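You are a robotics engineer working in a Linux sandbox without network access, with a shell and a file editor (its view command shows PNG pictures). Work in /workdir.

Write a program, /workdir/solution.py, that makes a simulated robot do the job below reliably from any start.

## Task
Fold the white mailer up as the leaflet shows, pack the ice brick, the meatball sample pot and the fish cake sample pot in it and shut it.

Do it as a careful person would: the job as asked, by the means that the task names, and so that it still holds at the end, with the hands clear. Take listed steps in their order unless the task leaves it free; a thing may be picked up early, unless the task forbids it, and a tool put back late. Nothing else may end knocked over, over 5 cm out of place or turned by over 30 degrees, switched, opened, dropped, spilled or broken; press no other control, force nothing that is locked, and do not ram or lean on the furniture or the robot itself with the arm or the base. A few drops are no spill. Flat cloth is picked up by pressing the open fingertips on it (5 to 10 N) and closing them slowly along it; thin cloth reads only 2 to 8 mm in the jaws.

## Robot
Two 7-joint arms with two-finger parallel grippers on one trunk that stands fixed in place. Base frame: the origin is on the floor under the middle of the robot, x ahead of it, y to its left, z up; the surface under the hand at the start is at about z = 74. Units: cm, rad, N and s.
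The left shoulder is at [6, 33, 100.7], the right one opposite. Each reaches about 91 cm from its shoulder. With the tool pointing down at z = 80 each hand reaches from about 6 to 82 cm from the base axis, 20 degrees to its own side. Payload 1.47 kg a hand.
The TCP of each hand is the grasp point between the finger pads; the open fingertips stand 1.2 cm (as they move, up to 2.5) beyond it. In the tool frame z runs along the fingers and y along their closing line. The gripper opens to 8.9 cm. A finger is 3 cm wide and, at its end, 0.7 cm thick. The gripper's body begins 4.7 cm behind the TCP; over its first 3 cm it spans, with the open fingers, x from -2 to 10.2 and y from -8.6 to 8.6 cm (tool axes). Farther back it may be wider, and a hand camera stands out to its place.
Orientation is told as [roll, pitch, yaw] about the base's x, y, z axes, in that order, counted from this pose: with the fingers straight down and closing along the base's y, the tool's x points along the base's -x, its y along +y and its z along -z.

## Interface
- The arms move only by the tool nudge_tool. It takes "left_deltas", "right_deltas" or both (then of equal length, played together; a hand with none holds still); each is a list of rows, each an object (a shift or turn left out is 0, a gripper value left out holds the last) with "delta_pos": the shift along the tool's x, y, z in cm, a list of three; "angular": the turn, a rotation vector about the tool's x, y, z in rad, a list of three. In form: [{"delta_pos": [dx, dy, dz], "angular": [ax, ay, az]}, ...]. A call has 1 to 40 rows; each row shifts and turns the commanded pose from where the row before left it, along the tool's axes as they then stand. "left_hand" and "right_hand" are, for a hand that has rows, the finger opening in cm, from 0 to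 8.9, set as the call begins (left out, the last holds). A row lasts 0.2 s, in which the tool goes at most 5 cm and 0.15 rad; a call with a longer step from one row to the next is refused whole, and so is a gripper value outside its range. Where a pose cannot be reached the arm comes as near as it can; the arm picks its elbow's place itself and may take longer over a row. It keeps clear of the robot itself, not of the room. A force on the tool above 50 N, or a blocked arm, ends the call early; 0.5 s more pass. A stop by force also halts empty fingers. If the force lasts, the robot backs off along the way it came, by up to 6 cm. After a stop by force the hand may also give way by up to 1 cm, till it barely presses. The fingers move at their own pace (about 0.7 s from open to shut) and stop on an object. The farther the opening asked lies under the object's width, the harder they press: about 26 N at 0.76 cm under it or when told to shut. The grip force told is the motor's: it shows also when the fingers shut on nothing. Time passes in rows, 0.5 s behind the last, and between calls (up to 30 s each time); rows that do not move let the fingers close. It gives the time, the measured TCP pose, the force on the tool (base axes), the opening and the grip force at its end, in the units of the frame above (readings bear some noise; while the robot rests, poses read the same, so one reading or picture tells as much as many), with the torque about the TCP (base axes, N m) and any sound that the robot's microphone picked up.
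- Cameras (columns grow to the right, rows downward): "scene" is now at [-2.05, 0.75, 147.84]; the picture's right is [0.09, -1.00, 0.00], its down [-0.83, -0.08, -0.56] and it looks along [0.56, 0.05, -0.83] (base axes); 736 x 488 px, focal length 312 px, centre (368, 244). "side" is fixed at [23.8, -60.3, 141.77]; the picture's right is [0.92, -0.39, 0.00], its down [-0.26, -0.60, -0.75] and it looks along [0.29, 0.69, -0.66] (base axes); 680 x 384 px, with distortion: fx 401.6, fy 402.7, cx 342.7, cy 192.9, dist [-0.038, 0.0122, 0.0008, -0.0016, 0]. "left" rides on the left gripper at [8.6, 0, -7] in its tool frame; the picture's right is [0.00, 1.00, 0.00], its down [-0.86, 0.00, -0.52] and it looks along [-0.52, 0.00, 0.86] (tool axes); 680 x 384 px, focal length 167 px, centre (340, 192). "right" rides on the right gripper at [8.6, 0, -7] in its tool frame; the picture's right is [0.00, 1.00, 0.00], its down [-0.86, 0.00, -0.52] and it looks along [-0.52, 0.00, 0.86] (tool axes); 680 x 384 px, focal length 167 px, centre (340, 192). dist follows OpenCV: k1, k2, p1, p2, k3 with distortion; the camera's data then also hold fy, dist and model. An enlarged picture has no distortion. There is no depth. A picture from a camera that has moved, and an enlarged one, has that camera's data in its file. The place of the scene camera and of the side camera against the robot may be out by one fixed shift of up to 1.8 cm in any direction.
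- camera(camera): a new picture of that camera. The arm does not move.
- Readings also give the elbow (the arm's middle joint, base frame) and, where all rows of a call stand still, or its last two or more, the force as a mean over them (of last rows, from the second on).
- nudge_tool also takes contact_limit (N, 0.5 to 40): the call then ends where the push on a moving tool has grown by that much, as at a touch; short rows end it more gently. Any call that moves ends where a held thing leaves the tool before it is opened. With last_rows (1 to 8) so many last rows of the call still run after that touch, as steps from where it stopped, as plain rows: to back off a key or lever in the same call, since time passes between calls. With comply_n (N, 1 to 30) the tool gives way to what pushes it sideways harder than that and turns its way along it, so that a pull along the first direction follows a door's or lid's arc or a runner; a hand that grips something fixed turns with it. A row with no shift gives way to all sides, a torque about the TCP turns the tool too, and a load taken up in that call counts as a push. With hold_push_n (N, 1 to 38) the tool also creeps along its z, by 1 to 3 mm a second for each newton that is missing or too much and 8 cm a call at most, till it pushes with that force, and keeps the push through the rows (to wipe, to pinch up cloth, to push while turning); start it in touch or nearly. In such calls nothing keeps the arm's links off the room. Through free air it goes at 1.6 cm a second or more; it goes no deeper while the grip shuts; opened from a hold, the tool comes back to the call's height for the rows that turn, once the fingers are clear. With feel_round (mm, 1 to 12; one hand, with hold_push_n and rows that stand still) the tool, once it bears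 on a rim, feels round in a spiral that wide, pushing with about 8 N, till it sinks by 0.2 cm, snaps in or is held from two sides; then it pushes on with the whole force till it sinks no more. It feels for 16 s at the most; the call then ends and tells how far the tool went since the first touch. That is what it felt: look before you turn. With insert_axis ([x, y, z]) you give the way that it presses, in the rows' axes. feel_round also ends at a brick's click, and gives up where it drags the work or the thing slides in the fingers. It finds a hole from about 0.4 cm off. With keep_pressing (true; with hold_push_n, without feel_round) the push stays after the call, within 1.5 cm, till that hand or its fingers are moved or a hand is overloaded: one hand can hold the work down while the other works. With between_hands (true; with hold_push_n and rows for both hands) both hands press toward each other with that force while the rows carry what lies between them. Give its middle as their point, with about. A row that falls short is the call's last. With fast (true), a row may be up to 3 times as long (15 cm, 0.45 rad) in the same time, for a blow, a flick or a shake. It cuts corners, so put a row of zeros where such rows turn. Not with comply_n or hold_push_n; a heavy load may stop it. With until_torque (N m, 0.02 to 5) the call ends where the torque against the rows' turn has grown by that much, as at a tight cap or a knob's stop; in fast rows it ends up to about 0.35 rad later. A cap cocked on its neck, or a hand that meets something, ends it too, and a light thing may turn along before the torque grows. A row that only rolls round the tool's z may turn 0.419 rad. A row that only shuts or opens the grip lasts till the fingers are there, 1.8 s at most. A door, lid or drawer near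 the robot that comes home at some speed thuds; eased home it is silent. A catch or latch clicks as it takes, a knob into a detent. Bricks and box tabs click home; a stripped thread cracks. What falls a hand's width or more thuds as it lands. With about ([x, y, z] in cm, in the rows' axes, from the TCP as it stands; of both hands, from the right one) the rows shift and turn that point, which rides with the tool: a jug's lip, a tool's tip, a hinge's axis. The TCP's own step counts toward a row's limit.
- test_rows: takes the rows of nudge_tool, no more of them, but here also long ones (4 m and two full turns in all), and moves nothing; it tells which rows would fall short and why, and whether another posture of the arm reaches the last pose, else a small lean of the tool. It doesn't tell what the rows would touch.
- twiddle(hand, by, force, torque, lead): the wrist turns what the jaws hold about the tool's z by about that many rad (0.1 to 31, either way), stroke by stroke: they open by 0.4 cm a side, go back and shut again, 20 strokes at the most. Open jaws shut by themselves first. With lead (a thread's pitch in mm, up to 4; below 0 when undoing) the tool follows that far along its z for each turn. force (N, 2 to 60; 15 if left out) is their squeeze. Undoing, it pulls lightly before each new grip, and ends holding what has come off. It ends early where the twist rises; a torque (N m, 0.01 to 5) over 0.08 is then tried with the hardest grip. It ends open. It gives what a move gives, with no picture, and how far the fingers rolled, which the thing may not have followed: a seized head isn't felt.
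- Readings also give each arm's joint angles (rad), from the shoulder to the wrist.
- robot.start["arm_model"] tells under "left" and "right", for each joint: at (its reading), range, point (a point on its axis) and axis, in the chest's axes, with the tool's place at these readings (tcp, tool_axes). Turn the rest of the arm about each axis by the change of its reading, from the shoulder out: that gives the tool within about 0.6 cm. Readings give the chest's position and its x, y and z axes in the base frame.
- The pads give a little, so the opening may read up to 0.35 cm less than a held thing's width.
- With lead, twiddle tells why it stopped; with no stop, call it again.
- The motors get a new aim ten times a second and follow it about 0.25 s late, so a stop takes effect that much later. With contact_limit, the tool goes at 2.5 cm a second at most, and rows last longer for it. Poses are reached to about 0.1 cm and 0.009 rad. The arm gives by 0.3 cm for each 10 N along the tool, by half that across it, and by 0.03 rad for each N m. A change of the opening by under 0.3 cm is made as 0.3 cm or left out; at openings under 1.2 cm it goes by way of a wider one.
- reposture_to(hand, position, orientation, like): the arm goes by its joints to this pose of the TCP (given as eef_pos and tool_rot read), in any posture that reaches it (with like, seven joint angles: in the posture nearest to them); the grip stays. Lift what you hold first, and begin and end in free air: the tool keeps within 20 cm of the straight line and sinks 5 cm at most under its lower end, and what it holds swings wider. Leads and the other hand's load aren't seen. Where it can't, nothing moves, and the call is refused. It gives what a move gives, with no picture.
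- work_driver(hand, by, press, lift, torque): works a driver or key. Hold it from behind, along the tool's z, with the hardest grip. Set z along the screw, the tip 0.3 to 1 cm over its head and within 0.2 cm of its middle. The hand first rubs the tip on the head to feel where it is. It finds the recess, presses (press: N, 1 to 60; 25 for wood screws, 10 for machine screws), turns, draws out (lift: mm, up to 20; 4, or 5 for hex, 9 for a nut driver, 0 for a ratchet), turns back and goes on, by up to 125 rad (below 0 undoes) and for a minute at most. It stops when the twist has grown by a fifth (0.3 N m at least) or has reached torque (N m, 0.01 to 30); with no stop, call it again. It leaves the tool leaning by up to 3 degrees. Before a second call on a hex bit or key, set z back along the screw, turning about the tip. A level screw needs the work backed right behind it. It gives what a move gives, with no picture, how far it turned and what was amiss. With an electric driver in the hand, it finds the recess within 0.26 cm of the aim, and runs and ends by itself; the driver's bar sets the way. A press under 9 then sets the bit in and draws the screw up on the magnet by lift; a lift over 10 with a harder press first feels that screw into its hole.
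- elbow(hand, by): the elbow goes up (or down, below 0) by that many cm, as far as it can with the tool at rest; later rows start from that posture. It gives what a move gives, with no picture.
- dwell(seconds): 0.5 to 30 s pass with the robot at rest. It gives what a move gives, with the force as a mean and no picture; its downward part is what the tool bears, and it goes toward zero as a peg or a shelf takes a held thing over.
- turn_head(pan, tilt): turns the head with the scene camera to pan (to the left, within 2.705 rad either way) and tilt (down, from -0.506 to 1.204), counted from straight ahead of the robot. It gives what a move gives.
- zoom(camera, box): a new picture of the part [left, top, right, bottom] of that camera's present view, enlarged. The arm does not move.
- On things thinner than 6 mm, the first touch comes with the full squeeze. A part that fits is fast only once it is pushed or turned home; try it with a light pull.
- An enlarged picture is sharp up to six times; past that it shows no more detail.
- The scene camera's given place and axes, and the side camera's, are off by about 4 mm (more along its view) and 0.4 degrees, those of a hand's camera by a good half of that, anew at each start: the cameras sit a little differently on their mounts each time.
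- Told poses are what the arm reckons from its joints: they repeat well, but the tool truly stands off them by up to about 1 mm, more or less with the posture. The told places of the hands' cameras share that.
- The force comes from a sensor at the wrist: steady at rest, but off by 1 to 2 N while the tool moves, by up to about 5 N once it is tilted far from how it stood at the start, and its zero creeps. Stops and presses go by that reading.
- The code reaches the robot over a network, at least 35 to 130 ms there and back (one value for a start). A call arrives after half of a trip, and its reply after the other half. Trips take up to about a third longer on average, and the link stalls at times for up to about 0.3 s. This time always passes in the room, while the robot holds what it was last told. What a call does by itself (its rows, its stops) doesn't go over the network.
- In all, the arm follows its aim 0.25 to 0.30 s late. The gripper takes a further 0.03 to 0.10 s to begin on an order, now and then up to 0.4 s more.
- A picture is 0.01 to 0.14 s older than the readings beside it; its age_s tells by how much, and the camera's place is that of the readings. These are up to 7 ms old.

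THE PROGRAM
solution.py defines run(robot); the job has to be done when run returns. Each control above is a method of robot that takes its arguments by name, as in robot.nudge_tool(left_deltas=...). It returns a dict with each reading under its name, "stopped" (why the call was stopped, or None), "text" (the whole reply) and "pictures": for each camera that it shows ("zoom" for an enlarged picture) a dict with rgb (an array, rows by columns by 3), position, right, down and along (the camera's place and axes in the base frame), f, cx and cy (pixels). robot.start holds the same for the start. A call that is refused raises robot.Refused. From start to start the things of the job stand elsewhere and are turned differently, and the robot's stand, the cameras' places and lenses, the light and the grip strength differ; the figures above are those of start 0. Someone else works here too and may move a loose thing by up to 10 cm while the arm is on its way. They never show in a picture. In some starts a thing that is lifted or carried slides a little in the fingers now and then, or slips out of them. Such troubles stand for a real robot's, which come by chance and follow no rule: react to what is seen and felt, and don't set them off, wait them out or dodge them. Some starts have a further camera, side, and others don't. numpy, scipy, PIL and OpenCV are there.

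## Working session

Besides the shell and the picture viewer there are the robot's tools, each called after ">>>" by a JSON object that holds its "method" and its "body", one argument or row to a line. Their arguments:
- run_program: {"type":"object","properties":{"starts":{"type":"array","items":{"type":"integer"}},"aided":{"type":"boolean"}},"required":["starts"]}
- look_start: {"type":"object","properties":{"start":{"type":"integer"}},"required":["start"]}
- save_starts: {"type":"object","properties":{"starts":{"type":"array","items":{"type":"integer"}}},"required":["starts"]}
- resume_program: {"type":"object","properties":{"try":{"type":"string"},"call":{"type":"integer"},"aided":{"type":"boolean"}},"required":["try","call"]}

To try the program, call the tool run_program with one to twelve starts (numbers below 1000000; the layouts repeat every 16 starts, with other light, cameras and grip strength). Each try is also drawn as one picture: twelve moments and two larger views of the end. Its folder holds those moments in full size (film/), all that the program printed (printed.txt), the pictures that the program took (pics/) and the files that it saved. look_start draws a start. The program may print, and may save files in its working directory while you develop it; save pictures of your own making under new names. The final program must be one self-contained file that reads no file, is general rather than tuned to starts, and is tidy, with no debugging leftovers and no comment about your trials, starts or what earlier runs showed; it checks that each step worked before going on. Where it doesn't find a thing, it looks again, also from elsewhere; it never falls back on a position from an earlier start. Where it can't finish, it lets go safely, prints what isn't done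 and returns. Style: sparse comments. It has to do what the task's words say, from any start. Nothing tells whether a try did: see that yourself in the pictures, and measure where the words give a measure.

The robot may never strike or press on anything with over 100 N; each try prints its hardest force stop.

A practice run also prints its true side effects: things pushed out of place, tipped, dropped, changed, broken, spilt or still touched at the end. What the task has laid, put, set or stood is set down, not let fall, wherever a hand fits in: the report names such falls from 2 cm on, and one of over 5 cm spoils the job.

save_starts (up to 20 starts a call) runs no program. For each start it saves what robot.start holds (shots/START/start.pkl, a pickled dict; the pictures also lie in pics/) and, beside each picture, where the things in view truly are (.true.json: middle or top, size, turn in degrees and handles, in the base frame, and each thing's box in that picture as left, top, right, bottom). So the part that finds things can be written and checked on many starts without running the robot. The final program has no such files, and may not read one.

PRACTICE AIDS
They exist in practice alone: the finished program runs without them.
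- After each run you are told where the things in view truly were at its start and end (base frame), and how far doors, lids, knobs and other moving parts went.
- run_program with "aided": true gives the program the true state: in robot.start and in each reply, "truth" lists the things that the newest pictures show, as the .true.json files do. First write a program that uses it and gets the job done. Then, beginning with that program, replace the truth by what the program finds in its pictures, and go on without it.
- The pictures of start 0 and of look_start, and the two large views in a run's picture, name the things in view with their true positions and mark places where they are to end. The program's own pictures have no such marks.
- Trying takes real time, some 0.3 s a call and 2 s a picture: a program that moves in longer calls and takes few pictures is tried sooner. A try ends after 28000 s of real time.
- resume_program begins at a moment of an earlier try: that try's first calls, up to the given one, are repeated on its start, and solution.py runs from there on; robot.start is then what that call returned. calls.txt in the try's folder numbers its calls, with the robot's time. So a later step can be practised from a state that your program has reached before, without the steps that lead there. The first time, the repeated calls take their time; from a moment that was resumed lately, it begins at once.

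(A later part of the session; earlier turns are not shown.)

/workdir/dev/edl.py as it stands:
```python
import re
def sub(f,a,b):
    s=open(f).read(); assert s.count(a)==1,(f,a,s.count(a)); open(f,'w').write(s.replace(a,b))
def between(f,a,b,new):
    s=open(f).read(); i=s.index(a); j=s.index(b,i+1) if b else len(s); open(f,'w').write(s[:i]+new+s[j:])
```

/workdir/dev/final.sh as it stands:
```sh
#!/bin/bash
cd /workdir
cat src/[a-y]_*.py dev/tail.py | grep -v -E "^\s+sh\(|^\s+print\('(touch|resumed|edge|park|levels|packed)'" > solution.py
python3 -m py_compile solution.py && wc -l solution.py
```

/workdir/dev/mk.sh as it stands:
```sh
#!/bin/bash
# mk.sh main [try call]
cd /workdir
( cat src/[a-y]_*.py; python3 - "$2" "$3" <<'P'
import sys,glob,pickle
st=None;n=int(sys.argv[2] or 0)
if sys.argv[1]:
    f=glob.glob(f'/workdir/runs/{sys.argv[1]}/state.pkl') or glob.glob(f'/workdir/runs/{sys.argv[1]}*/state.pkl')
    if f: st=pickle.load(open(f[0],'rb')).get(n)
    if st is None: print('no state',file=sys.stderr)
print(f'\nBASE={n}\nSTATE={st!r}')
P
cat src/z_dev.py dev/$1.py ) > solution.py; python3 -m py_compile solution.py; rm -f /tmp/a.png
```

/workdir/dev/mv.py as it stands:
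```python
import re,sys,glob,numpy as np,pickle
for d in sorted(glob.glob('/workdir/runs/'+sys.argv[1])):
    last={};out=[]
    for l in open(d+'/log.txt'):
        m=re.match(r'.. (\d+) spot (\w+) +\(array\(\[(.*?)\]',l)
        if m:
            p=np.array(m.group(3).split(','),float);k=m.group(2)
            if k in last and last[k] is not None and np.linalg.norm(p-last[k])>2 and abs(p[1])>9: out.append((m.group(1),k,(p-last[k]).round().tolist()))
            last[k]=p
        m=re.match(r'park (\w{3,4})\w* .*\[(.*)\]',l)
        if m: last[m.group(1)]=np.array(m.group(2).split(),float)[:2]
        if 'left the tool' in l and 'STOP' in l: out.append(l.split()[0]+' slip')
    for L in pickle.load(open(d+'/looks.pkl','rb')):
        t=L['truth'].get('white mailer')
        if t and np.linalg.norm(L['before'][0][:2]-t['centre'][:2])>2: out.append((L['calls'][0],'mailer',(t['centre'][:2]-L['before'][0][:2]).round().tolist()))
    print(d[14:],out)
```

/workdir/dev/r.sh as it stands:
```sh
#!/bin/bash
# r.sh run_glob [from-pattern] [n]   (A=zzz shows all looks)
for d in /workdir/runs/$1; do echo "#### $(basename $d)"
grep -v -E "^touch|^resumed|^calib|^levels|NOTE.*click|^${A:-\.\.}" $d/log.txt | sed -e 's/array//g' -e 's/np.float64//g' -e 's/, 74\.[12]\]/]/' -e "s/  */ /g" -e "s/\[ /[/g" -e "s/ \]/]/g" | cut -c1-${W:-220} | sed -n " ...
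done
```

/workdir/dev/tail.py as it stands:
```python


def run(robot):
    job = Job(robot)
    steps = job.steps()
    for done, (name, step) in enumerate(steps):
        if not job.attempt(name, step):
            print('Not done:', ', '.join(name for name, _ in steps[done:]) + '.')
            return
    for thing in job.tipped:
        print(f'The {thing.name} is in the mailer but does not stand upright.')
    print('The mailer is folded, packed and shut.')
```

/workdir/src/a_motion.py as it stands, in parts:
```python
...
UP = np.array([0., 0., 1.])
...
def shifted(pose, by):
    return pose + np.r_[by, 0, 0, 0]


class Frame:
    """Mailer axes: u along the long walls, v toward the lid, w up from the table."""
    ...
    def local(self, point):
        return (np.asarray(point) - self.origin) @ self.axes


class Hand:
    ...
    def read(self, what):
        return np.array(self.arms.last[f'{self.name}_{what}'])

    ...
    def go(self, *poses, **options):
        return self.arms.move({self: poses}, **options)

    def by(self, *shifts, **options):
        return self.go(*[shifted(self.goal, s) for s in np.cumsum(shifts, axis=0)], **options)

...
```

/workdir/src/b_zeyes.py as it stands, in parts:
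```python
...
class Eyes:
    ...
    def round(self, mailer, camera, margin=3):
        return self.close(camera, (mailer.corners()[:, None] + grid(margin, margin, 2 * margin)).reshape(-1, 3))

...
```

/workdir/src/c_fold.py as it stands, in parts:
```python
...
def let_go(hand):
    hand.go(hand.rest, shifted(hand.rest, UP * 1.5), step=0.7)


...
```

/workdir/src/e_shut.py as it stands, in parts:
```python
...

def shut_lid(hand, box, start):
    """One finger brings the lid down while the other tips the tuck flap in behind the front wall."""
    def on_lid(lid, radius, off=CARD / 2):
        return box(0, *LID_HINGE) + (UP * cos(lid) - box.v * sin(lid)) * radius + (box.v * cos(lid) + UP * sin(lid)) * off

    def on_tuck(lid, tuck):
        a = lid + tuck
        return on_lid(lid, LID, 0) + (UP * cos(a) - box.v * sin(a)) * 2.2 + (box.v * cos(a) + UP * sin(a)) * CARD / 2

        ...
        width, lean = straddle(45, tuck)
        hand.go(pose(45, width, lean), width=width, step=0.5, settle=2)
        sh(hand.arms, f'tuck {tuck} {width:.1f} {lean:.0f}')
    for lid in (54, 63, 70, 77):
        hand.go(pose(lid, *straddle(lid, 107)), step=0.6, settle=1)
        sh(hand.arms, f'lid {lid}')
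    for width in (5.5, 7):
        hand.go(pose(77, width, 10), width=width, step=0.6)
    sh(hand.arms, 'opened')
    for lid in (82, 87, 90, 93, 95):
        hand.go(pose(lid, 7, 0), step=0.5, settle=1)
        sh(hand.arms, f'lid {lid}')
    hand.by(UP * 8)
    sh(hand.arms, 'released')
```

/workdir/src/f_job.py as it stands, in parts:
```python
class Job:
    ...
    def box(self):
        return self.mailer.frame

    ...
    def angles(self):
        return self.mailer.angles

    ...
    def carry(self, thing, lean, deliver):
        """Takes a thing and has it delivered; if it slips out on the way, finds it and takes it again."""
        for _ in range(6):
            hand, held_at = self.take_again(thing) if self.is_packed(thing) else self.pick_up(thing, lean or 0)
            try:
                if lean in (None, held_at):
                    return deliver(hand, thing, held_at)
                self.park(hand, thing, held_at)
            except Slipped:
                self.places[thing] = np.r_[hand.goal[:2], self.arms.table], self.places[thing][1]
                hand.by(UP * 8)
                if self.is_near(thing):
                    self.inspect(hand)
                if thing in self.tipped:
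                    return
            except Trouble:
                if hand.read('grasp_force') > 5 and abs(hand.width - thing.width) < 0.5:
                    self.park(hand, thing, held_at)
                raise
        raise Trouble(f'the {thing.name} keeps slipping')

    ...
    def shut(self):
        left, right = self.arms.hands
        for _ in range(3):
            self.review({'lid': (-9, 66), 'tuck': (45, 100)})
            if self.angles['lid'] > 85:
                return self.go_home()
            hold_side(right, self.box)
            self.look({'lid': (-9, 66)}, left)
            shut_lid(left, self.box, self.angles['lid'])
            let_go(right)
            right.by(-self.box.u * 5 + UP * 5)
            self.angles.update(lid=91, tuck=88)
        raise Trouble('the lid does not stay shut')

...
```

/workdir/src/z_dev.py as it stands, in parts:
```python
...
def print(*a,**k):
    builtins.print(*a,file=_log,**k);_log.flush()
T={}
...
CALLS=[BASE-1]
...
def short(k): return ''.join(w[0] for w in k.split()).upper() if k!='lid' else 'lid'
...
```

View /tmp/a.png

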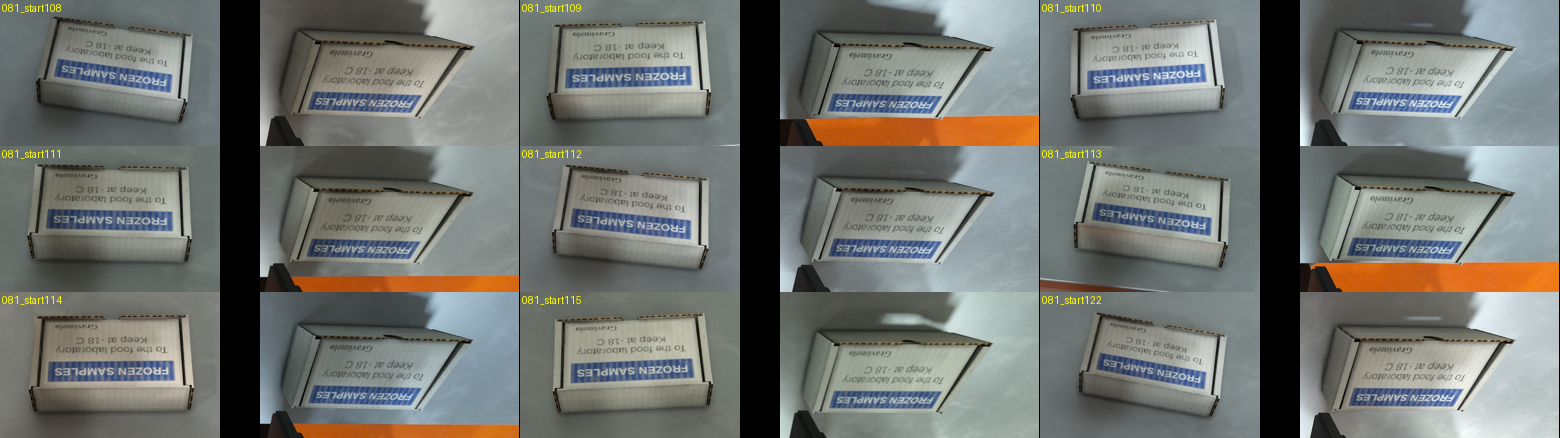

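View /workdir/runs/081_start115/film.png

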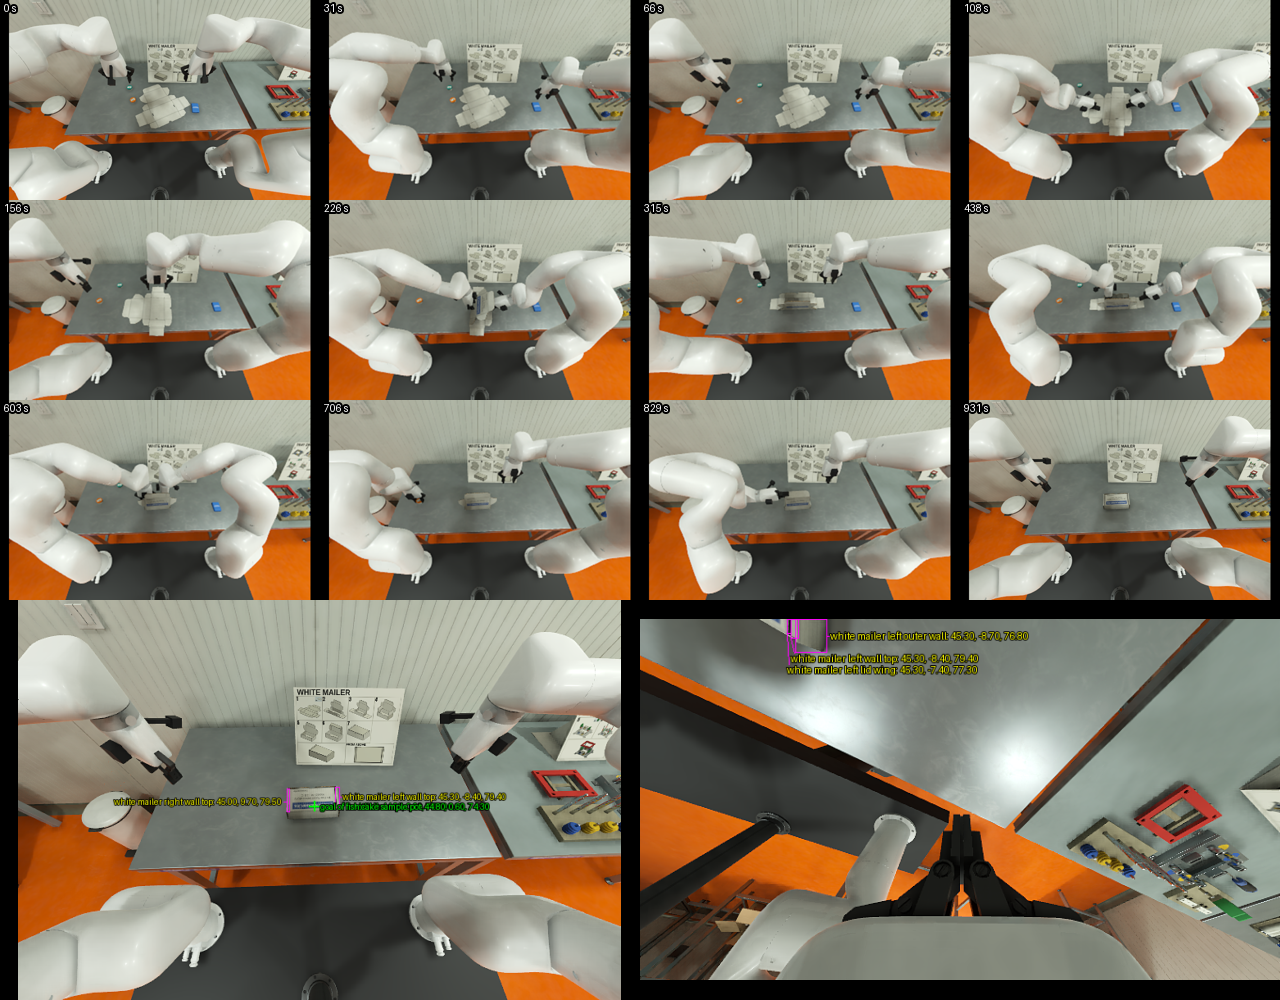

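```bash
cd /workdir && python3 - <<'E'
import glob,json,numpy as np
from PIL import Image,ImageDraw
fs=sorted(glob.glob('runs/081_start115/pics/*_zoom.png'),key=lambda s:int(s.split('/')[-1].split('_')[0]))
fs=[f for f in fs if int(f.split('/')[-1].split('_')[0])>415]
o=Image.new('RGB',(6*260,146*((len(fs)+5)//6)))
for i,f in enumerate(fs):
    im=Image.open(f);im.thumbnail((260,146));ImageDraw.Draw(im).text((2,2),f.split('/')[-1],fill='yellow');o.paste(im,(260*(i%6),146*(i//6)))
o.save('/tmp/a.png');print(len(fs))
E
sed -n 440,530p runs/081_start115/calls.txt | awk '{printf "%s:%s:%s ", $1,$2,substr($4,1,2)}'
```

```text
39
440:784.7:nu 441:790.0:nu 442:790.0:zo 443:790.2:zo 444:794.1:nu 445:795.8:nu 446:797.6:nu 447:798.5:nu 448:799.3:nu 449:800.9:nu 450:803.1:nu 451:805.0:nu 452:807.0:nu 453:811.6:nu 454:820.2:dw 455:824.1:nu 456:829.4:nu 457:829.5:zo 458:829.6:zo 459:830.8:nu 460:832.5:nu 461:835.3:nu 462:838.9:nu 463:838.9:zo 464:839.0:zo 465:839.1:zo 466:841.7:nu 467:843.8:nu 468:845.6:nu 469:845.7:zo 470:845.8:zo 471:850.4:nu 472:851.8:nu 473:854.8:nu 474:857.5:nu 475:859.0:nu 476:860.3:nu 477:861.5:nu 478:863.0:nu 479:864.4:nu 480:865.8:nu 481:867.2:nu 482:868.5:nu 483:869.5:nu 484:870.9:nu 485:872.7:nu 486:873.8:nu 487:874.8:nu 488:875.8:nu 489:876.9:nu 490:878.5:nu 491:879.5:nu 492:883.3:nu 493:883.4:zo 494:883.5:zo 495:883.7:zo 496:886.3:nu 497:888.3:nu 498:890.1:nu 499:890.2:zo 500:890.4:zo 501:894.2:nu 502:895.6:nu 503:897.9:nu 504:900.4:nu 505:901.9:nu 506:903.1:nu 507:904.3:nu 508:905.8:nu 509:907.2:nu 510:908.6:nu 511:910.0:nu 512:911.3:nu 513:912.9:nu 514:914.3:nu 515:915.5:nu 516:916.6:nu 517:917.6:nu 518:918.6:nu 519:919.7:nu 520:921.3:nu 521:922.3:nu 522:925.4:nu 523:925.5:zo 524:925.5:zo 525:925.7:zo 526:929.1:re 527:931.1:re 
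```

View /tmp/a.png

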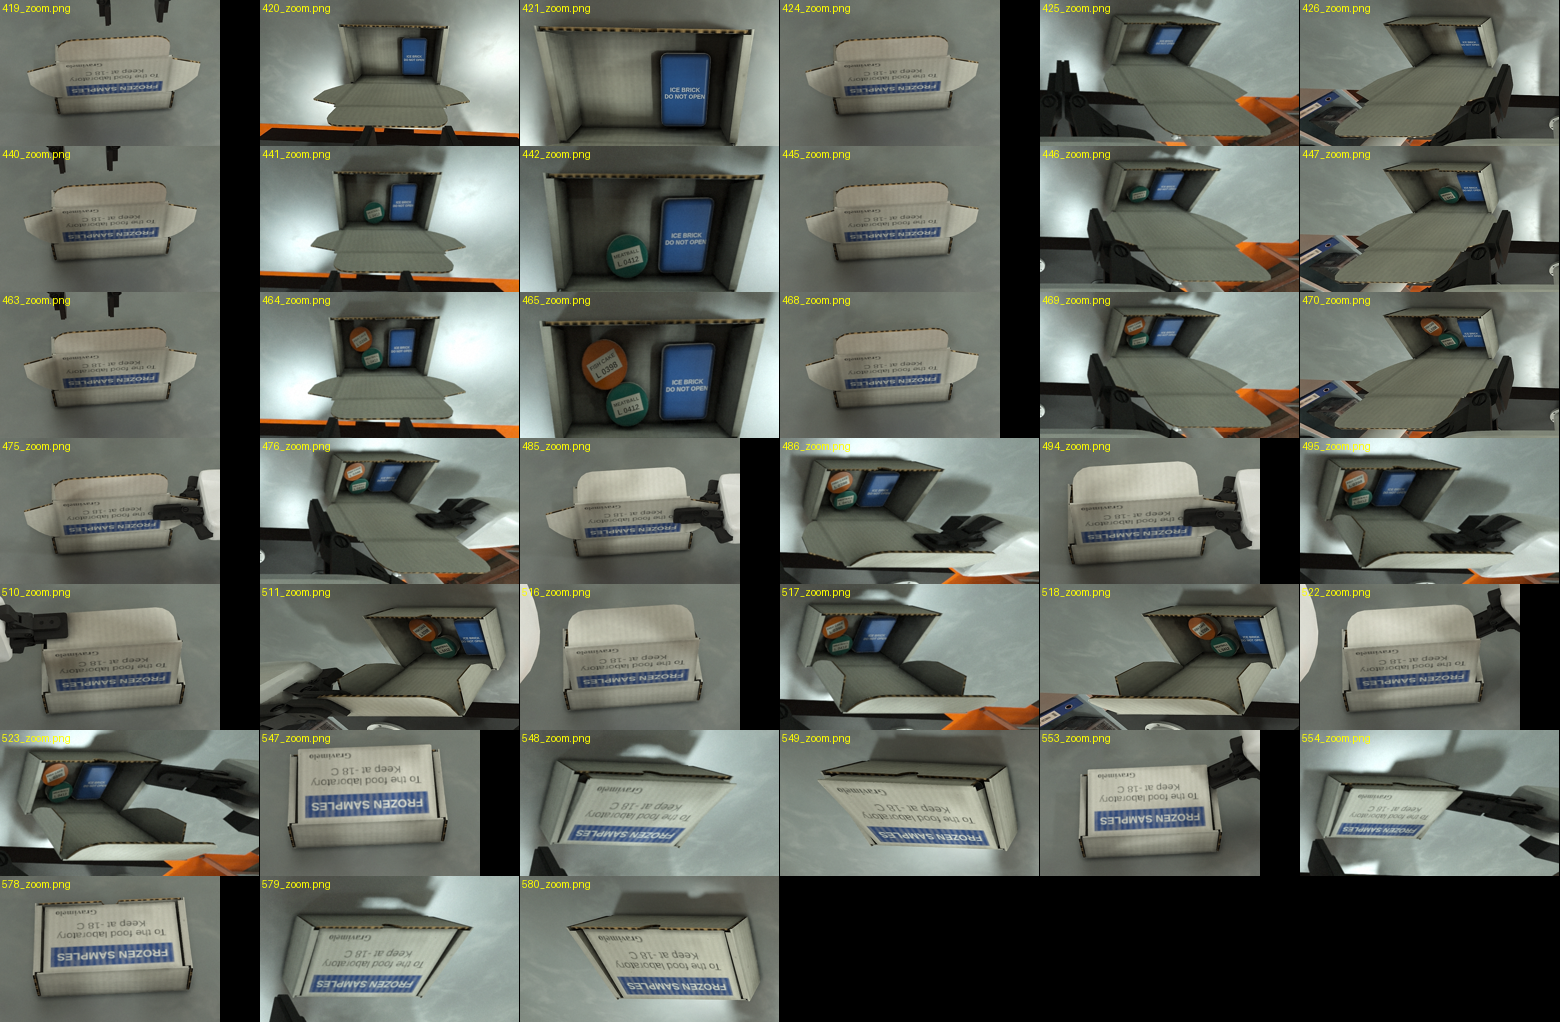

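```bash
cd /workdir && cat > dev/shutlog.py <<'E'
VERBOSE=False;CHEAT=False;STOP=None
def sh(A,tag='',only=None):
    if tag.split()[0] in ('hold','lid','opened','released','flaps') and 'lid' in T and T.get('right wall top',{}).get('now',0)>70:
        m=T['white mailer'];F=Frame(*m['centre'],m['yaw'])
        print(CALLS[0],tag,'L',A.left.read('contact_force').round(0),'R',A.right.read('contact_force').round(0),' '.join('%s=%.0f%s'%(short(k),T[k]['now'],'' if T[k]['call']==CALLS[0] else '?') for k in('lid','tuck flap','left lid wing','right lid wing')),F.local(T['ice brick']['centre'])[:2].round(1))
E
dev/mk.sh shutlog
```

```text
(no output)
```

>>> {"method": "run_program", "body": {
  "starts": [115,131],
  "aided": true
}}

```text
start 115: the program ran to its end; ended at 895 s after 506 calls; force stops 0; side effects: none; picture: runs/082_start115/film.png
truly, at the start (base frame, cm): white mailer middle [38.8, -4.6, 74.1], turned -67.0 degrees; ice brick middle [39.5, -27.9, 75.0], turned -95.0 degrees; white mailer inside top [39.2, -4.5, 74.3], turned -67.0 degrees; meatball sample pot middle [60.1, 22.6, 75.1], turned -88.0 degrees; fish cake sample pot middle [47.7, 18.6, 75.1], turned -61.0 degrees; white mailer right wall top middle [44.7, -18.4, 74.1], turned to -0.0 degrees (shut 90.0, open 0.0); white mailer right inner wall middle [45.9, -21.1, 74.1], turned to 0.0 degrees (shut 90.0, open 0.0); white mailer right outer wall middle [43.6, -15.7, 74.1], turned to -0.0 degrees (shut 90.0, open 0.0); white mailer right front ear middle [36.2, -18.0, 74.1], turned to -0.0 degrees (shut 90.0, open 0.0); white mailer left back ear middle [41.4, 8.7, 74.1], turned to 0.0 degrees (shut 90.0, open 0.0); white mailer left lid wing middle [49.1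, 10.8, 74.1], turned to 0.0 degrees (shut 90.0, open 0.0); white mailer left inner wall middle [31.8, 11.8, 74.1], turned to -0.0 degrees (shut 90.0, open 0.0); white mailer right back ear middle [50.3, -11.9, 74.1], turned to 0.0 degrees (shut 90.0, open 0.0); white mailer left wall top middle [32.9, 9.1, 74.1], turned to -0.0 degrees (shut 90.0, open 0.0); white mailer left outer wall middle [34.1, 6.4, 74.1], turned to -0.0 degrees (shut 90.0, open 0.0); white mailer front wall middle [31.7, -7.7, 74.1], turned to 0.0 degrees (shut 90.0, open 0.0)
truly, at the end (base frame, cm): white mailer middle [45.9, -0.3, 74.1], turned 90.0 degrees; ice brick middle [45.4, -4.5, 75.3], turned -89.0 degrees; white mailer inside top [45.5, -0.3, 74.3], turned 90.0 degrees; meatball sample pot middle [43.4, 1.6, 75.4], turned -63.0 degrees; fish cake sample pot middle [47.2, 3.9, 75.4], turned -62.0 degrees; white mailer left wall top middle [45.8, -9.3, 79.4], turned to 93.8 degrees (shut 90.0, open 0.0); white mailer right wall top middle [46.0, 8.8, 79.5], turned to 88.0 degrees (shut 90.0, open 0.0); white mailer left back ear middle [42.9, -9.2, 76.6], turned to 89.4 degrees (shut 90.0, open 0.0); white mailer left outer wall middle [45.8, -9.6, 76.8], turned to 89.5 degrees (shut 90.0, open 0.0); white mailer right back ear middle [43.1, 8.8, 76.6], turned to 89.4 degrees (shut 90.0, open 0.0); white mailer right outer wall middle [46.0, 9.1, 76.8], turned to 89.5 degrees (shut 90.0, open 0.0); white mailer left inner wall middle [45.8, -8.9, 76.8], turned to 85.4 degrees (shut 90.0, open 0.0); white mailer left lid wing middle [45.8, -8.3, 77.3], turned to 94.0 degrees (shut 90.0, open 0.0); white mailer right inner wall middle [46.0, 8.4, 76.9], turned to 91.2 degrees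 (shut 90.0, open 0.0); white mailer right lid wing middle [45.9, 8.0, 77.3], turned to 89.1 degrees (shut 90.0, open 0.0); white mailer left front ear middle [48.8, -9.3, 76.7], turned to 89.5 degrees (shut 90.0, open 0.0)
truly, parts that move: white mailer right wall top turns from 90 (shut) to 0 (open) degrees: -0 at the start, -0 to 99.5 on the way, 88 at the end; white mailer right inner wall turns from 90 (shut) to 0 (open) degrees: 0 at the start, 0 to 107.6 on the way, 91.2 at the end; white mailer right outer wall turns from 90 (shut) to 0 (open) degrees: -0 at the start, -0 to 90.5 on the way, 89.5 at the end; white mailer right front ear turns from 90 (shut) to 0 (open) degrees: -0 at the start, -0.2 to 154 on the way, 89.4 at the end; white mailer left back ear turns from 90 (shut) to 0 (open) degrees: 0 at the start, -24.3 to 156 on the way, 89.4 at the end; white mailer left lid wing turns from 90 (shut) to 0 (open) degrees: 0 at the start, -1.1 to 158.1 on the way, 94 at the end; white mailer left inner wall turns from 90 (shut) to 0 (open) degrees: -0 at the start, -0 to 109.7 on the way, 85.4 at the end; white mailer right back ear turns from 90 (shut) to 0 (open) degrees: 0 at the start, -24.3 to 152 on the way, 89.4 at the end

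start 131: the program ran to its end; ended at 876 s after 504 calls; force stops 0; side effects: none; picture: runs/082_start131/film.png
truly, at the start (base frame, cm): white mailer middle [38.8, -4.6, 74.1], turned -67.0 degrees; ice brick middle [39.5, -27.9, 75.0], turned -95.0 degrees; white mailer inside top [39.2, -4.5, 74.3], turned -67.0 degrees; meatball sample pot middle [60.1, 22.6, 75.1], turned -88.0 degrees; fish cake sample pot middle [47.7, 18.6, 75.1], turned -61.0 degrees; white mailer right inner wall middle [45.9, -21.1, 74.1], turned to 0.0 degrees (shut 90.0, open 0.0); white mailer right wall top middle [44.7, -18.4, 74.1], turned to -0.0 degrees (shut 90.0, open 0.0); white mailer right outer wall middle [43.6, -15.7, 74.1], turned to -0.0 degrees (shut 90.0, open 0.0); white mailer right back ear middle [50.3, -11.9, 74.1], turned to 0.0 degrees (shut 90.0, open 0.0); white mailer right front ear middle [36.2, -18.0, 74.1], turned to -0.0 degrees (shut 90.0, open 0.0); white mailer right lid wing middle [57.1, -7.8, 74.1], turned to 0.0 degrees (shut 90.0, open 0.0); leaflet middle [75.4, -14.0, 87.3], turned -93.0 degrees; white mailer left back ear middle [41.4, 8.7, 74.1], turned to 0.0 degrees (shut 90.0, open 0.0); white mailer left lid wing middle [49.1, 10.8, 74.1], turned to 0.0 degrees (shut 90.0, open 0.0); white mailer back wall middle [46.0, -1.5, 74.1], turned to -0.0 degrees (shut 90.0, open 0.0); white mailer left inner wall middle [31.8, 11.8, 74.1], turned to -0.0 degrees (shut 90.0, open 0.0)
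truly, at the end (base frame, cm): white mailer middle [45.2, 0.0, 74.1], turned 87.0 degrees; ice brick middle [44.7, -4.2, 75.3], turned -93.0 degrees; white mailer inside top [44.8, 0.0, 74.3], turned 87.0 degrees; meatball sample pot middle [42.6, 2.1, 75.4], turned -77.0 degrees; fish cake sample pot middle [46.7, 4.1, 75.4], turned -65.0 degrees; white mailer left wall top middle [44.7, -9.0, 79.5], turned to 89.0 degrees (shut 90.0, open 0.0); white mailer right wall top middle [45.7, 9.0, 79.5], turned to 89.4 degrees (shut 90.0, open 0.0); white mailer right back ear middle [42.8, 9.1, 76.6], turned to 89.4 degrees (shut 90.0, open 0.0); white mailer left outer wall middle [44.7, -9.4, 76.8], turned to 89.5 degrees (shut 90.0, open 0.0); white mailer left back ear middle [41.8, -8.9, 76.6], turned to 89.4 degrees (shut 90.0, open 0.0); white mailer right outer wall middle [45.7, 9.3, 76.8], turned to 89.5 degrees (shut 90.0, open 0.0); white mailer left inner wall middle [44.7, -8.7, 76.9], turned to 90.2 degrees (shut 90.0, open 0.0); white mailer right inner wall middle [45.7, 8.6, 76.9], turned to 89.8 degrees (shut 90.0, open 0.0); white mailer left lid wing middle [44.7, -8.0, 77.3], turned to 96.3 degrees (shut 90.0, open 0.0); white mailer right lid wing middle [45.6, 8.1, 77.3], turned to 92.4 degrees (shut 90.0, open 0.0); white mailer left front ear middle [47.6, -9.2, 76.7], turned to 89.4 degrees (shut 90.0, open 0.0)
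truly, parts that move: white mailer right inner wall turns from 90 (shut) to 0 (open) degrees: 0 at the start, 0 to 108.2 on the way, 89.8 at the end; white mailer right wall top turns from 90 (shut) to 0 (open) degrees: -0 at the start, -0 to 99.4 on the way, 89.4 at the end; white mailer right outer wall turns from 90 (shut) to 0 (open) degrees: -0 at the start, -0 to 90.5 on the way, 89.5 at the end; white mailer right back ear turns from 90 (shut) to 0 (open) degrees: 0 at the start, -25.6 to 156.8 on the way, 89.4 at the end; white mailer right front ear turns from 90 (shut) to 0 (open) degrees: -0 at the start, -0.1 to 155.7 on the way, 89.4 at the end; white mailer right lid wing turns from 90 (shut) to 0 (open) degrees: 0 at the start, 0 to 155.6 on the way, 92.4 at the end; white mailer left back ear turns from 90 (shut) to 0 (open) degrees: 0 at the start, -25.6 to 157.1 on the way, 89.4 at the end; white mailer left lid wing turns from 90 (shut) to 0 (open) degrees: 0 at the start, -0.6 to 161.9 on the way, 96.3 at the end
```

```bash
cd /workdir && dev/final.sh; dev/r.sh '082_*' 'lid_flaps'; python3 dev/mv.py '082_*'; grep -h "look" runs/082_*/log.txt | grep -E "LLW" | cut -c1-150
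```

```text
1634 solution.py
#### 082_start115
== lid_flaps:425 
445 SING left 8.9 [0.29 0.55 -0.61 2.48 1.39 1.91 -3.02]
446 SING left 8.8 [0.4 0.5 -0.56 2.53 1.53 1.84 -2.99]
!! 467 look [45.42 -0.22] 91.8 q=0.70 err [-0.18 0.18] 0.8 LLW=90(94)[24/34] 
470 flaps L [-0. -0. 1.] R [-0. 0. 0.] lid=1 TF=73 LLW=94 RLW=89 [-4.2 0.4]
== lid:470 
477 hold L [-1. 0. 0.] R [-1. 0. 13.] lid=1 TF=73 LLW=94 RLW=89 [-4.2 0.5]
!! 479 look [45.56 -0.21] 91.8 q=0.64 err [-0.04 0.19] 0.8 lid=-3(1)[20/36] 
482 lid 45 L [-2. 1. 3.] R [-1. 1. 14.] lid=41 TF=73 LLW=94 RLW=89 [-4.3 0.4]
487 lid 54 L [1. 0. 4.] R [-1. 1. 13.] lid=50 TF=108 LLW=94 RLW=89 [-4.3 0.5]
488 lid 63 L [2. 1. 4.] R [-1. 1. 13.] lid=59 TF=109 LLW=94 RLW=89 [-4.2 0.4]
489 lid 70 L [2. 0. 4.] R [-1. 1. 13.] lid=66 TF=110 LLW=94 RLW=89 [-4.2 0.4]
490 lid 77 L [2. -1. 3.] R [-1. 1. 13.] lid=73 TF=110 LLW=94 RLW=89 [-4.2 0.4]
492 opened L [-3. 0. 2.] R [-1. 1. 13.] lid=72 TF=102 LLW=94 RLW=89 [-4.2 0.4]
493 lid 82 L [-1. 1. 4.] R [-1. 1. 13.] lid=77 TF=100 LLW=97 RLW=89 [-4.2 0.4]
494 lid 87 L [-3. 1. 6.] R [-0. 1. 13.] lid=80 TF=98 LLW=103 RLW=89 [-4.2 0.5]
495 lid 90 L [-5. 2. 10.] R [-0. 1. 12.] lid=81 TF=97 LLW=103 RLW=89 [-4.2 0.5]
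496 lid 93 L [-2. 0. 4.] R [-1. 0. 13.] lid=89 TF=91 LLW=94 RLW=89 [-4.2 0.5]
497 lid 95 L [-2. -1. 4.] R [-0. 1. 13.] lid=91 TF=89 LLW=94 RLW=89 [-4.2 0.5]
498 released L [-0. 0. 1.] R [-1. 0. 13.] lid=91 TF=89 LLW=94 RLW=89? [-4.2 0.5]
DONE 894.9
#### 082_start131
== lid_flaps:423 
443 SING left 9.5 [0.16 0.53 -0.5 2.46 1.32 1.86 -3.]
444 SING left 9.3 [0.27 0.49 -0.45 2.51 1.46 1.8 -2.99]
458 SING right 9.2 [0.16 0.5 -0.5 2.52 1.34 1.84 -3.02]
459 SING right 9.1 [0.24 0.46 -0.42 2.57 1.48 1.77 -3.]
468 flaps L [1. -0. -0.] R [-0. -0. -0.] lid=1 TF=75 LLW=96 RLW=92 [-4.2 0.2]
== lid:468 
475 hold L [0. -1. -1.] R [1. 1. 13.] lid=1 TF=75 LLW=96 RLW=92 [-4.2 0.2]
480 lid 45 L [-3. 0. 2.] R [0. 0. 13.] lid=41 TF=75 LLW=96 RLW=92 [-4.2 0.2]
485 lid 54 L [2. -1. 3.] R [0. -0. 13.] lid=51 TF=110 LLW=96 RLW=92 [-4.2 0.2]
486 lid 63 L [2. -0. 3.] R [0. 0. 13.] lid=59 TF=111 LLW=96 RLW=92 [-4.2 0.3]
487 lid 70 L [3. -0. 2.] R [0. -0. 13.] lid=66 TF=111 LLW=96 RLW=92 [-4.2 0.3]
488 lid 77 L [2. -0. 3.] R [0. -0. 13.] lid=73 TF=111 LLW=96 RLW=92 [-4.2 0.2]
490 opened L [-2. -0. 2.] R [1. 0. 13.] lid=73 TF=102 LLW=96 RLW=92 [-4.2 0.3]
491 lid 82 L [-1. -1. 3.] R [0. 0. 13.] lid=78 TF=99 LLW=96 RLW=92 [-4.2 0.3]
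492 lid 87 L [-1. -0. 3.] R [0. -0. 13.] lid=82 TF=96 LLW=96 RLW=92 [-4.2 0.3]
493 lid 90 L [-3. -0. 3.] R [1. -0. 13.] lid=86 TF=93 LLW=96 RLW=92 [-4.2 0.3]
494 lid 93 L [-3. -0. 3.] R [1. -0. 13.] lid=90 TF=90 LLW=96 RLW=92 [-4.2 0.3]
495 lid 95 L [-2. -0. 4.] R [1. -0. 13.] lid=91 TF=88 LLW=96 RLW=92 [-4.2 0.3]
496 released L [-0. -1. -1.] R [0. -0. 13.] lid=91 TF=88 LLW=96 RLW=92? [-4.2 0.3]
DONE 876.1
082_start115 [('29', 'meat', [-2.0, -7.0])]
082_start131 []
.. 429 look [45.51 -0.32] 91.0 q=0.50 err [0.01 0.08] -0.0 lid=1(1?)[7/12] TF=-1(0?)[59/96] RLW=-3(0)[42/60] LLW=3(0)[36/60] 
!! 467 look [45.42 -0.22] 91.8 q=0.70 err [-0.18  0.18] 0.8 LLW=90(94)[24/34] 
.. 427 look [44.95 -0.15] 89.0 q=0.62 err [-0.05 -0.05] 0.0 lid=-1(1?)[9/12] TF=0(0?)[64/96] RLW=1(0)[37/60] LLW=2(0)[31/60] 
.. 465 look [44.74 -0.09] 89.0 q=0.62 err [-0.06  0.01] -0.0 LLW=98(96)[24/34] 
```

```bash
cd /workdir && cat > /tmp/e1.py <<'E'
exec(open('/workdir/dev/edl.py').read())
e='src/e_shut.py';f='src/f_job.py'
sub(e,"def shut_lid(hand, box, start):","def shut_lid(hand, holder, box, start):")
sub(e,"    sh(hand.arms, 'opened')\n","""    sh(hand.arms, 'opened')
    # The holder's fingertip overhangs the wall and would catch the lid.
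    out = box.u * holder.side
    holder.go(holder.rest, shifted(holder.rest, out * 1.5 + UP), shifted(holder.rest, out * 5 + UP * 6), step=1)
    sh(hand.arms, 'opened 2')
""")
sub(f,"""            shut_lid(left, self.box, self.angles['lid'])
            let_go(right)
            right.by(-self.box.u * 5 + UP * 5)
""","""            shut_lid(left, right, self.box, self.angles['lid'])
""")
sub('dev/shutlog.py',",F.local(T['ice brick']['centre'])[:2].round(1))",",F.local(T['ice brick']['centre'])[:2].round(1),m['centre'][:2],m['yaw'])")
E
python3 /tmp/e1.py; dev/mk.sh shutlog 082_start115 470
```

```text
(no output)
```

>>> {"method": "resume_program", "body": {
  "try": "082_start115",
  "call": 470,
  "aided": true
}}

```text
start 115: the program ran to its end; ended at 894 s after 35 calls; force stops 0; side effects: none; picture: runs/083_start115/film.png
truly, at the start (base frame, cm): white mailer middle [38.8, -4.6, 74.1], turned -67.0 degrees; ice brick middle [39.5, -27.9, 75.0], turned -95.0 degrees; white mailer inside top [39.2, -4.5, 74.3], turned -67.0 degrees; meatball sample pot middle [60.1, 22.6, 75.1], turned -88.0 degrees; fish cake sample pot middle [47.7, 18.6, 75.1], turned -61.0 degrees; white mailer right wall top middle [44.7, -18.4, 74.1], turned to -0.0 degrees (shut 90.0, open 0.0); white mailer right inner wall middle [45.9, -21.1, 74.1], turned to 0.0 degrees (shut 90.0, open 0.0); white mailer right outer wall middle [43.6, -15.7, 74.1], turned to -0.0 degrees (shut 90.0, open 0.0); white mailer right front ear middle [36.2, -18.0, 74.1], turned to -0.0 degrees (shut 90.0, open 0.0); white mailer left back ear middle [41.4, 8.7, 74.1], turned to 0.0 degrees (shut 90.0, open 0.0); white mailer left lid wing middle [49.1, 10.8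, 74.1], turned to 0.0 degrees (shut 90.0, open 0.0); white mailer left inner wall middle [31.8, 11.8, 74.1], turned to -0.0 degrees (shut 90.0, open 0.0); white mailer right back ear middle [50.3, -11.9, 74.1], turned to 0.0 degrees (shut 90.0, open 0.0); white mailer left wall top middle [32.9, 9.1, 74.1], turned to -0.0 degrees (shut 90.0, open 0.0); white mailer left outer wall middle [34.1, 6.4, 74.1], turned to -0.0 degrees (shut 90.0, open 0.0); white mailer front wall middle [31.7, -7.7, 74.1], turned to 0.0 degrees (shut 90.0, open 0.0)
truly, at the end (base frame, cm): white mailer middle [45.9, -0.3, 74.1], turned 90.0 degrees; ice brick middle [45.5, -4.5, 75.3], turned -89.0 degrees; white mailer inside top [45.5, -0.3, 74.3], turned 90.0 degrees; meatball sample pot middle [43.4, 1.6, 75.4], turned -63.0 degrees; fish cake sample pot middle [47.3, 4.0, 75.4], turned -62.0 degrees; white mailer left wall top middle [45.9, -9.3, 79.4], turned to 93.1 degrees (shut 90.0, open 0.0); white mailer right wall top middle [46.0, 8.8, 79.5], turned to 88.1 degrees (shut 90.0, open 0.0); white mailer left back ear middle [43.0, -9.2, 76.6], turned to 89.4 degrees (shut 90.0, open 0.0); white mailer left outer wall middle [45.9, -9.6, 76.8], turned to 89.5 degrees (shut 90.0, open 0.0); white mailer right back ear middle [43.2, 8.8, 76.6], turned to 89.4 degrees (shut 90.0, open 0.0); white mailer right outer wall middle [46.0, 9.1, 76.8], turned to 89.5 degrees (shut 90.0, open 0.0); white mailer left inner wall middle [45.9, -8.9, 76.8], turned to 86.1 degrees (shut 90.0, open 0.0); white mailer left lid wing middle [45.8, -8.3, 77.3], turned to 94.0 degrees (shut 90.0, open 0.0); white mailer right inner wall middle [46.0, 8.4, 76.9], turned to 91.1 degrees (shut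 90.0, open 0.0); white mailer right lid wing middle [46.0, 8.0, 77.3], turned to 89.1 degrees (shut 90.0, open 0.0); white mailer left front ear middle [48.8, -9.3, 76.7], turned to 89.4 degrees (shut 90.0, open 0.0)
truly, parts that move: white mailer right wall top turns from 90 (shut) to 0 (open) degrees: -0 at the start, -0 to 99.5 on the way, 88.1 at the end; white mailer right inner wall turns from 90 (shut) to 0 (open) degrees: 0 at the start, 0 to 107.6 on the way, 91.1 at the end; white mailer right outer wall turns from 90 (shut) to 0 (open) degrees: -0 at the start, -0 to 90.5 on the way, 89.5 at the end; white mailer right front ear turns from 90 (shut) to 0 (open) degrees: -0 at the start, -0.2 to 154 on the way, 89.4 at the end; white mailer left back ear turns from 90 (shut) to 0 (open) degrees: 0 at the start, -24.3 to 156 on the way, 89.4 at the end; white mailer left lid wing turns from 90 (shut) to 0 (open) degrees: 0 at the start, -1.1 to 158.1 on the way, 94 at the end; white mailer left inner wall turns from 90 (shut) to 0 (open) degrees: -0 at the start, -0 to 109.7 on the way, 86.1 at the end; white mailer right back ear turns from 90 (shut) to 0 (open) degrees: 0 at the start, -24.3 to 152 on the way, 89.4 at the end
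```

```bash
cd /workdir && dev/final.sh; dev/r.sh '083_*' 'lid 70'
```

```text
1635 solution.py
#### 083_start115
489 lid 70 L [1. 0. 4.] R [-0. 1. 13.] lid=66 TF=110 LLW=94 RLW=89 [-4.3 0.4] [45.8, -0.2] 90.0
490 lid 77 L [2. 1. 3.] R [-0. 1. 13.] lid=73 TF=110 LLW=94 RLW=89 [-4.3 0.4] [45.8, -0.2] 90.0
492 opened L [-2. 1. 2.] R [-0. 1. 13.] lid=72 TF=102 LLW=94 RLW=89 [-4.3 0.4] [45.8, -0.2] 90.0
493 opened 2 L [-0. 0. 3.] R [-1. 0. -1.] lid=72 TF=102 LLW=94 RLW=89 [-4.2 0.5] [45.9, -0.3] 90.0
494 lid 82 L [0. 0. 3.] R [-1. 0. -1.] lid=78 TF=99 LLW=94 RLW=89 [-4.2 0.5] [45.9, -0.3] 90.0
495 lid 87 L [-1. 0. 3.] R [-0. 0. -1.] lid=84 TF=96 LLW=94 RLW=89 [-4.2 0.5] [45.9, -0.3] 90.0
496 lid 90 L [-2. 0. 4.] R [-0. 0. -1.] lid=86 TF=93 LLW=94 RLW=89 [-4.2 0.5] [45.9, -0.3] 90.0
497 lid 93 L [-2. -0. 3.] R [-1. 0. -1.] lid=90 TF=89 LLW=94 RLW=89 [-4.2 0.4] [45.9, -0.3] 90.0
498 lid 95 L [-3. 1. 5.] R [-1. 0. -1.] lid=91 TF=88 LLW=94 RLW=89 [-4.2 0.4] [45.9, -0.3] 90.0
499 released L [-0. 0. 1.] R [-1. 0. -1.] lid=91 TF=88 LLW=94 RLW=89 [-4.2 0.4] [45.9, -0.3] 90.0
DONE 893.5
```

```bash
cd /workdir && cat > /tmp/e1.py <<'E'
exec(open('/workdir/dev/edl.py').read())
f='src/f_job.py'
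sub(f,"            except Slipped:\n","            except Slipped:\n                print(f'The {thing.name} slipped out of the fingers.')\n")
E
python3 /tmp/e1.py; dev/final.sh; cp solution.py dev/final_v3.py.txt
cat > dev/cnt.py <<'E'
import sys,glob,collections
for d in sorted(glob.glob('/workdir/runs/'+sys.argv[1])):
    L=[l.split() for l in open(d+'/calls.txt')];t=0;c=collections.Counter();s=''
    for l in L:
        if len(l)<4: continue
        k=l[3];now=float(l[1])
        if k=='dwell': k='fold' if now-t>5 else 'calib'
        c[k]+=1;t=now
    print(d[14:],{k:v for k,v in c.items()})
E
python3 dev/cnt.py '081_*'
```

```text
1636 solution.py
081_start108 {'reposture_to': 16, 'camera': 9, 'zoom': 97, 'nudge_tool': 362, 'calib': 6, 'fold': 9}
081_start109 {'reposture_to': 16, 'camera': 9, 'zoom': 97, 'nudge_tool': 347, 'calib': 6, 'fold': 9}
081_start110 {'reposture_to': 18, 'camera': 9, 'zoom': 98, 'nudge_tool': 365, 'calib': 6, 'fold': 9}
081_start111 {'reposture_to': 18, 'camera': 9, 'zoom': 98, 'nudge_tool': 352, 'calib': 6, 'fold': 9}
081_start112 {'reposture_to': 18, 'camera': 10, 'zoom': 98, 'nudge_tool': 348, 'calib': 6, 'fold': 9}
081_start113 {'reposture_to': 18, 'camera': 9, 'zoom': 98, 'nudge_tool': 357, 'calib': 6, 'fold': 9}
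081_start114 {'reposture_to': 18, 'camera': 9, 'zoom': 98, 'nudge_tool': 350, 'calib': 6, 'fold': 9}
081_start115 {'reposture_to': 18, 'camera': 9, 'zoom': 103, 'nudge_tool': 382, 'calib': 6, 'fold': 9}
081_start122 {'reposture_to': 18, 'camera': 9, 'zoom': 103, 'nudge_tool': 386, 'calib': 6, 'fold': 9}
```

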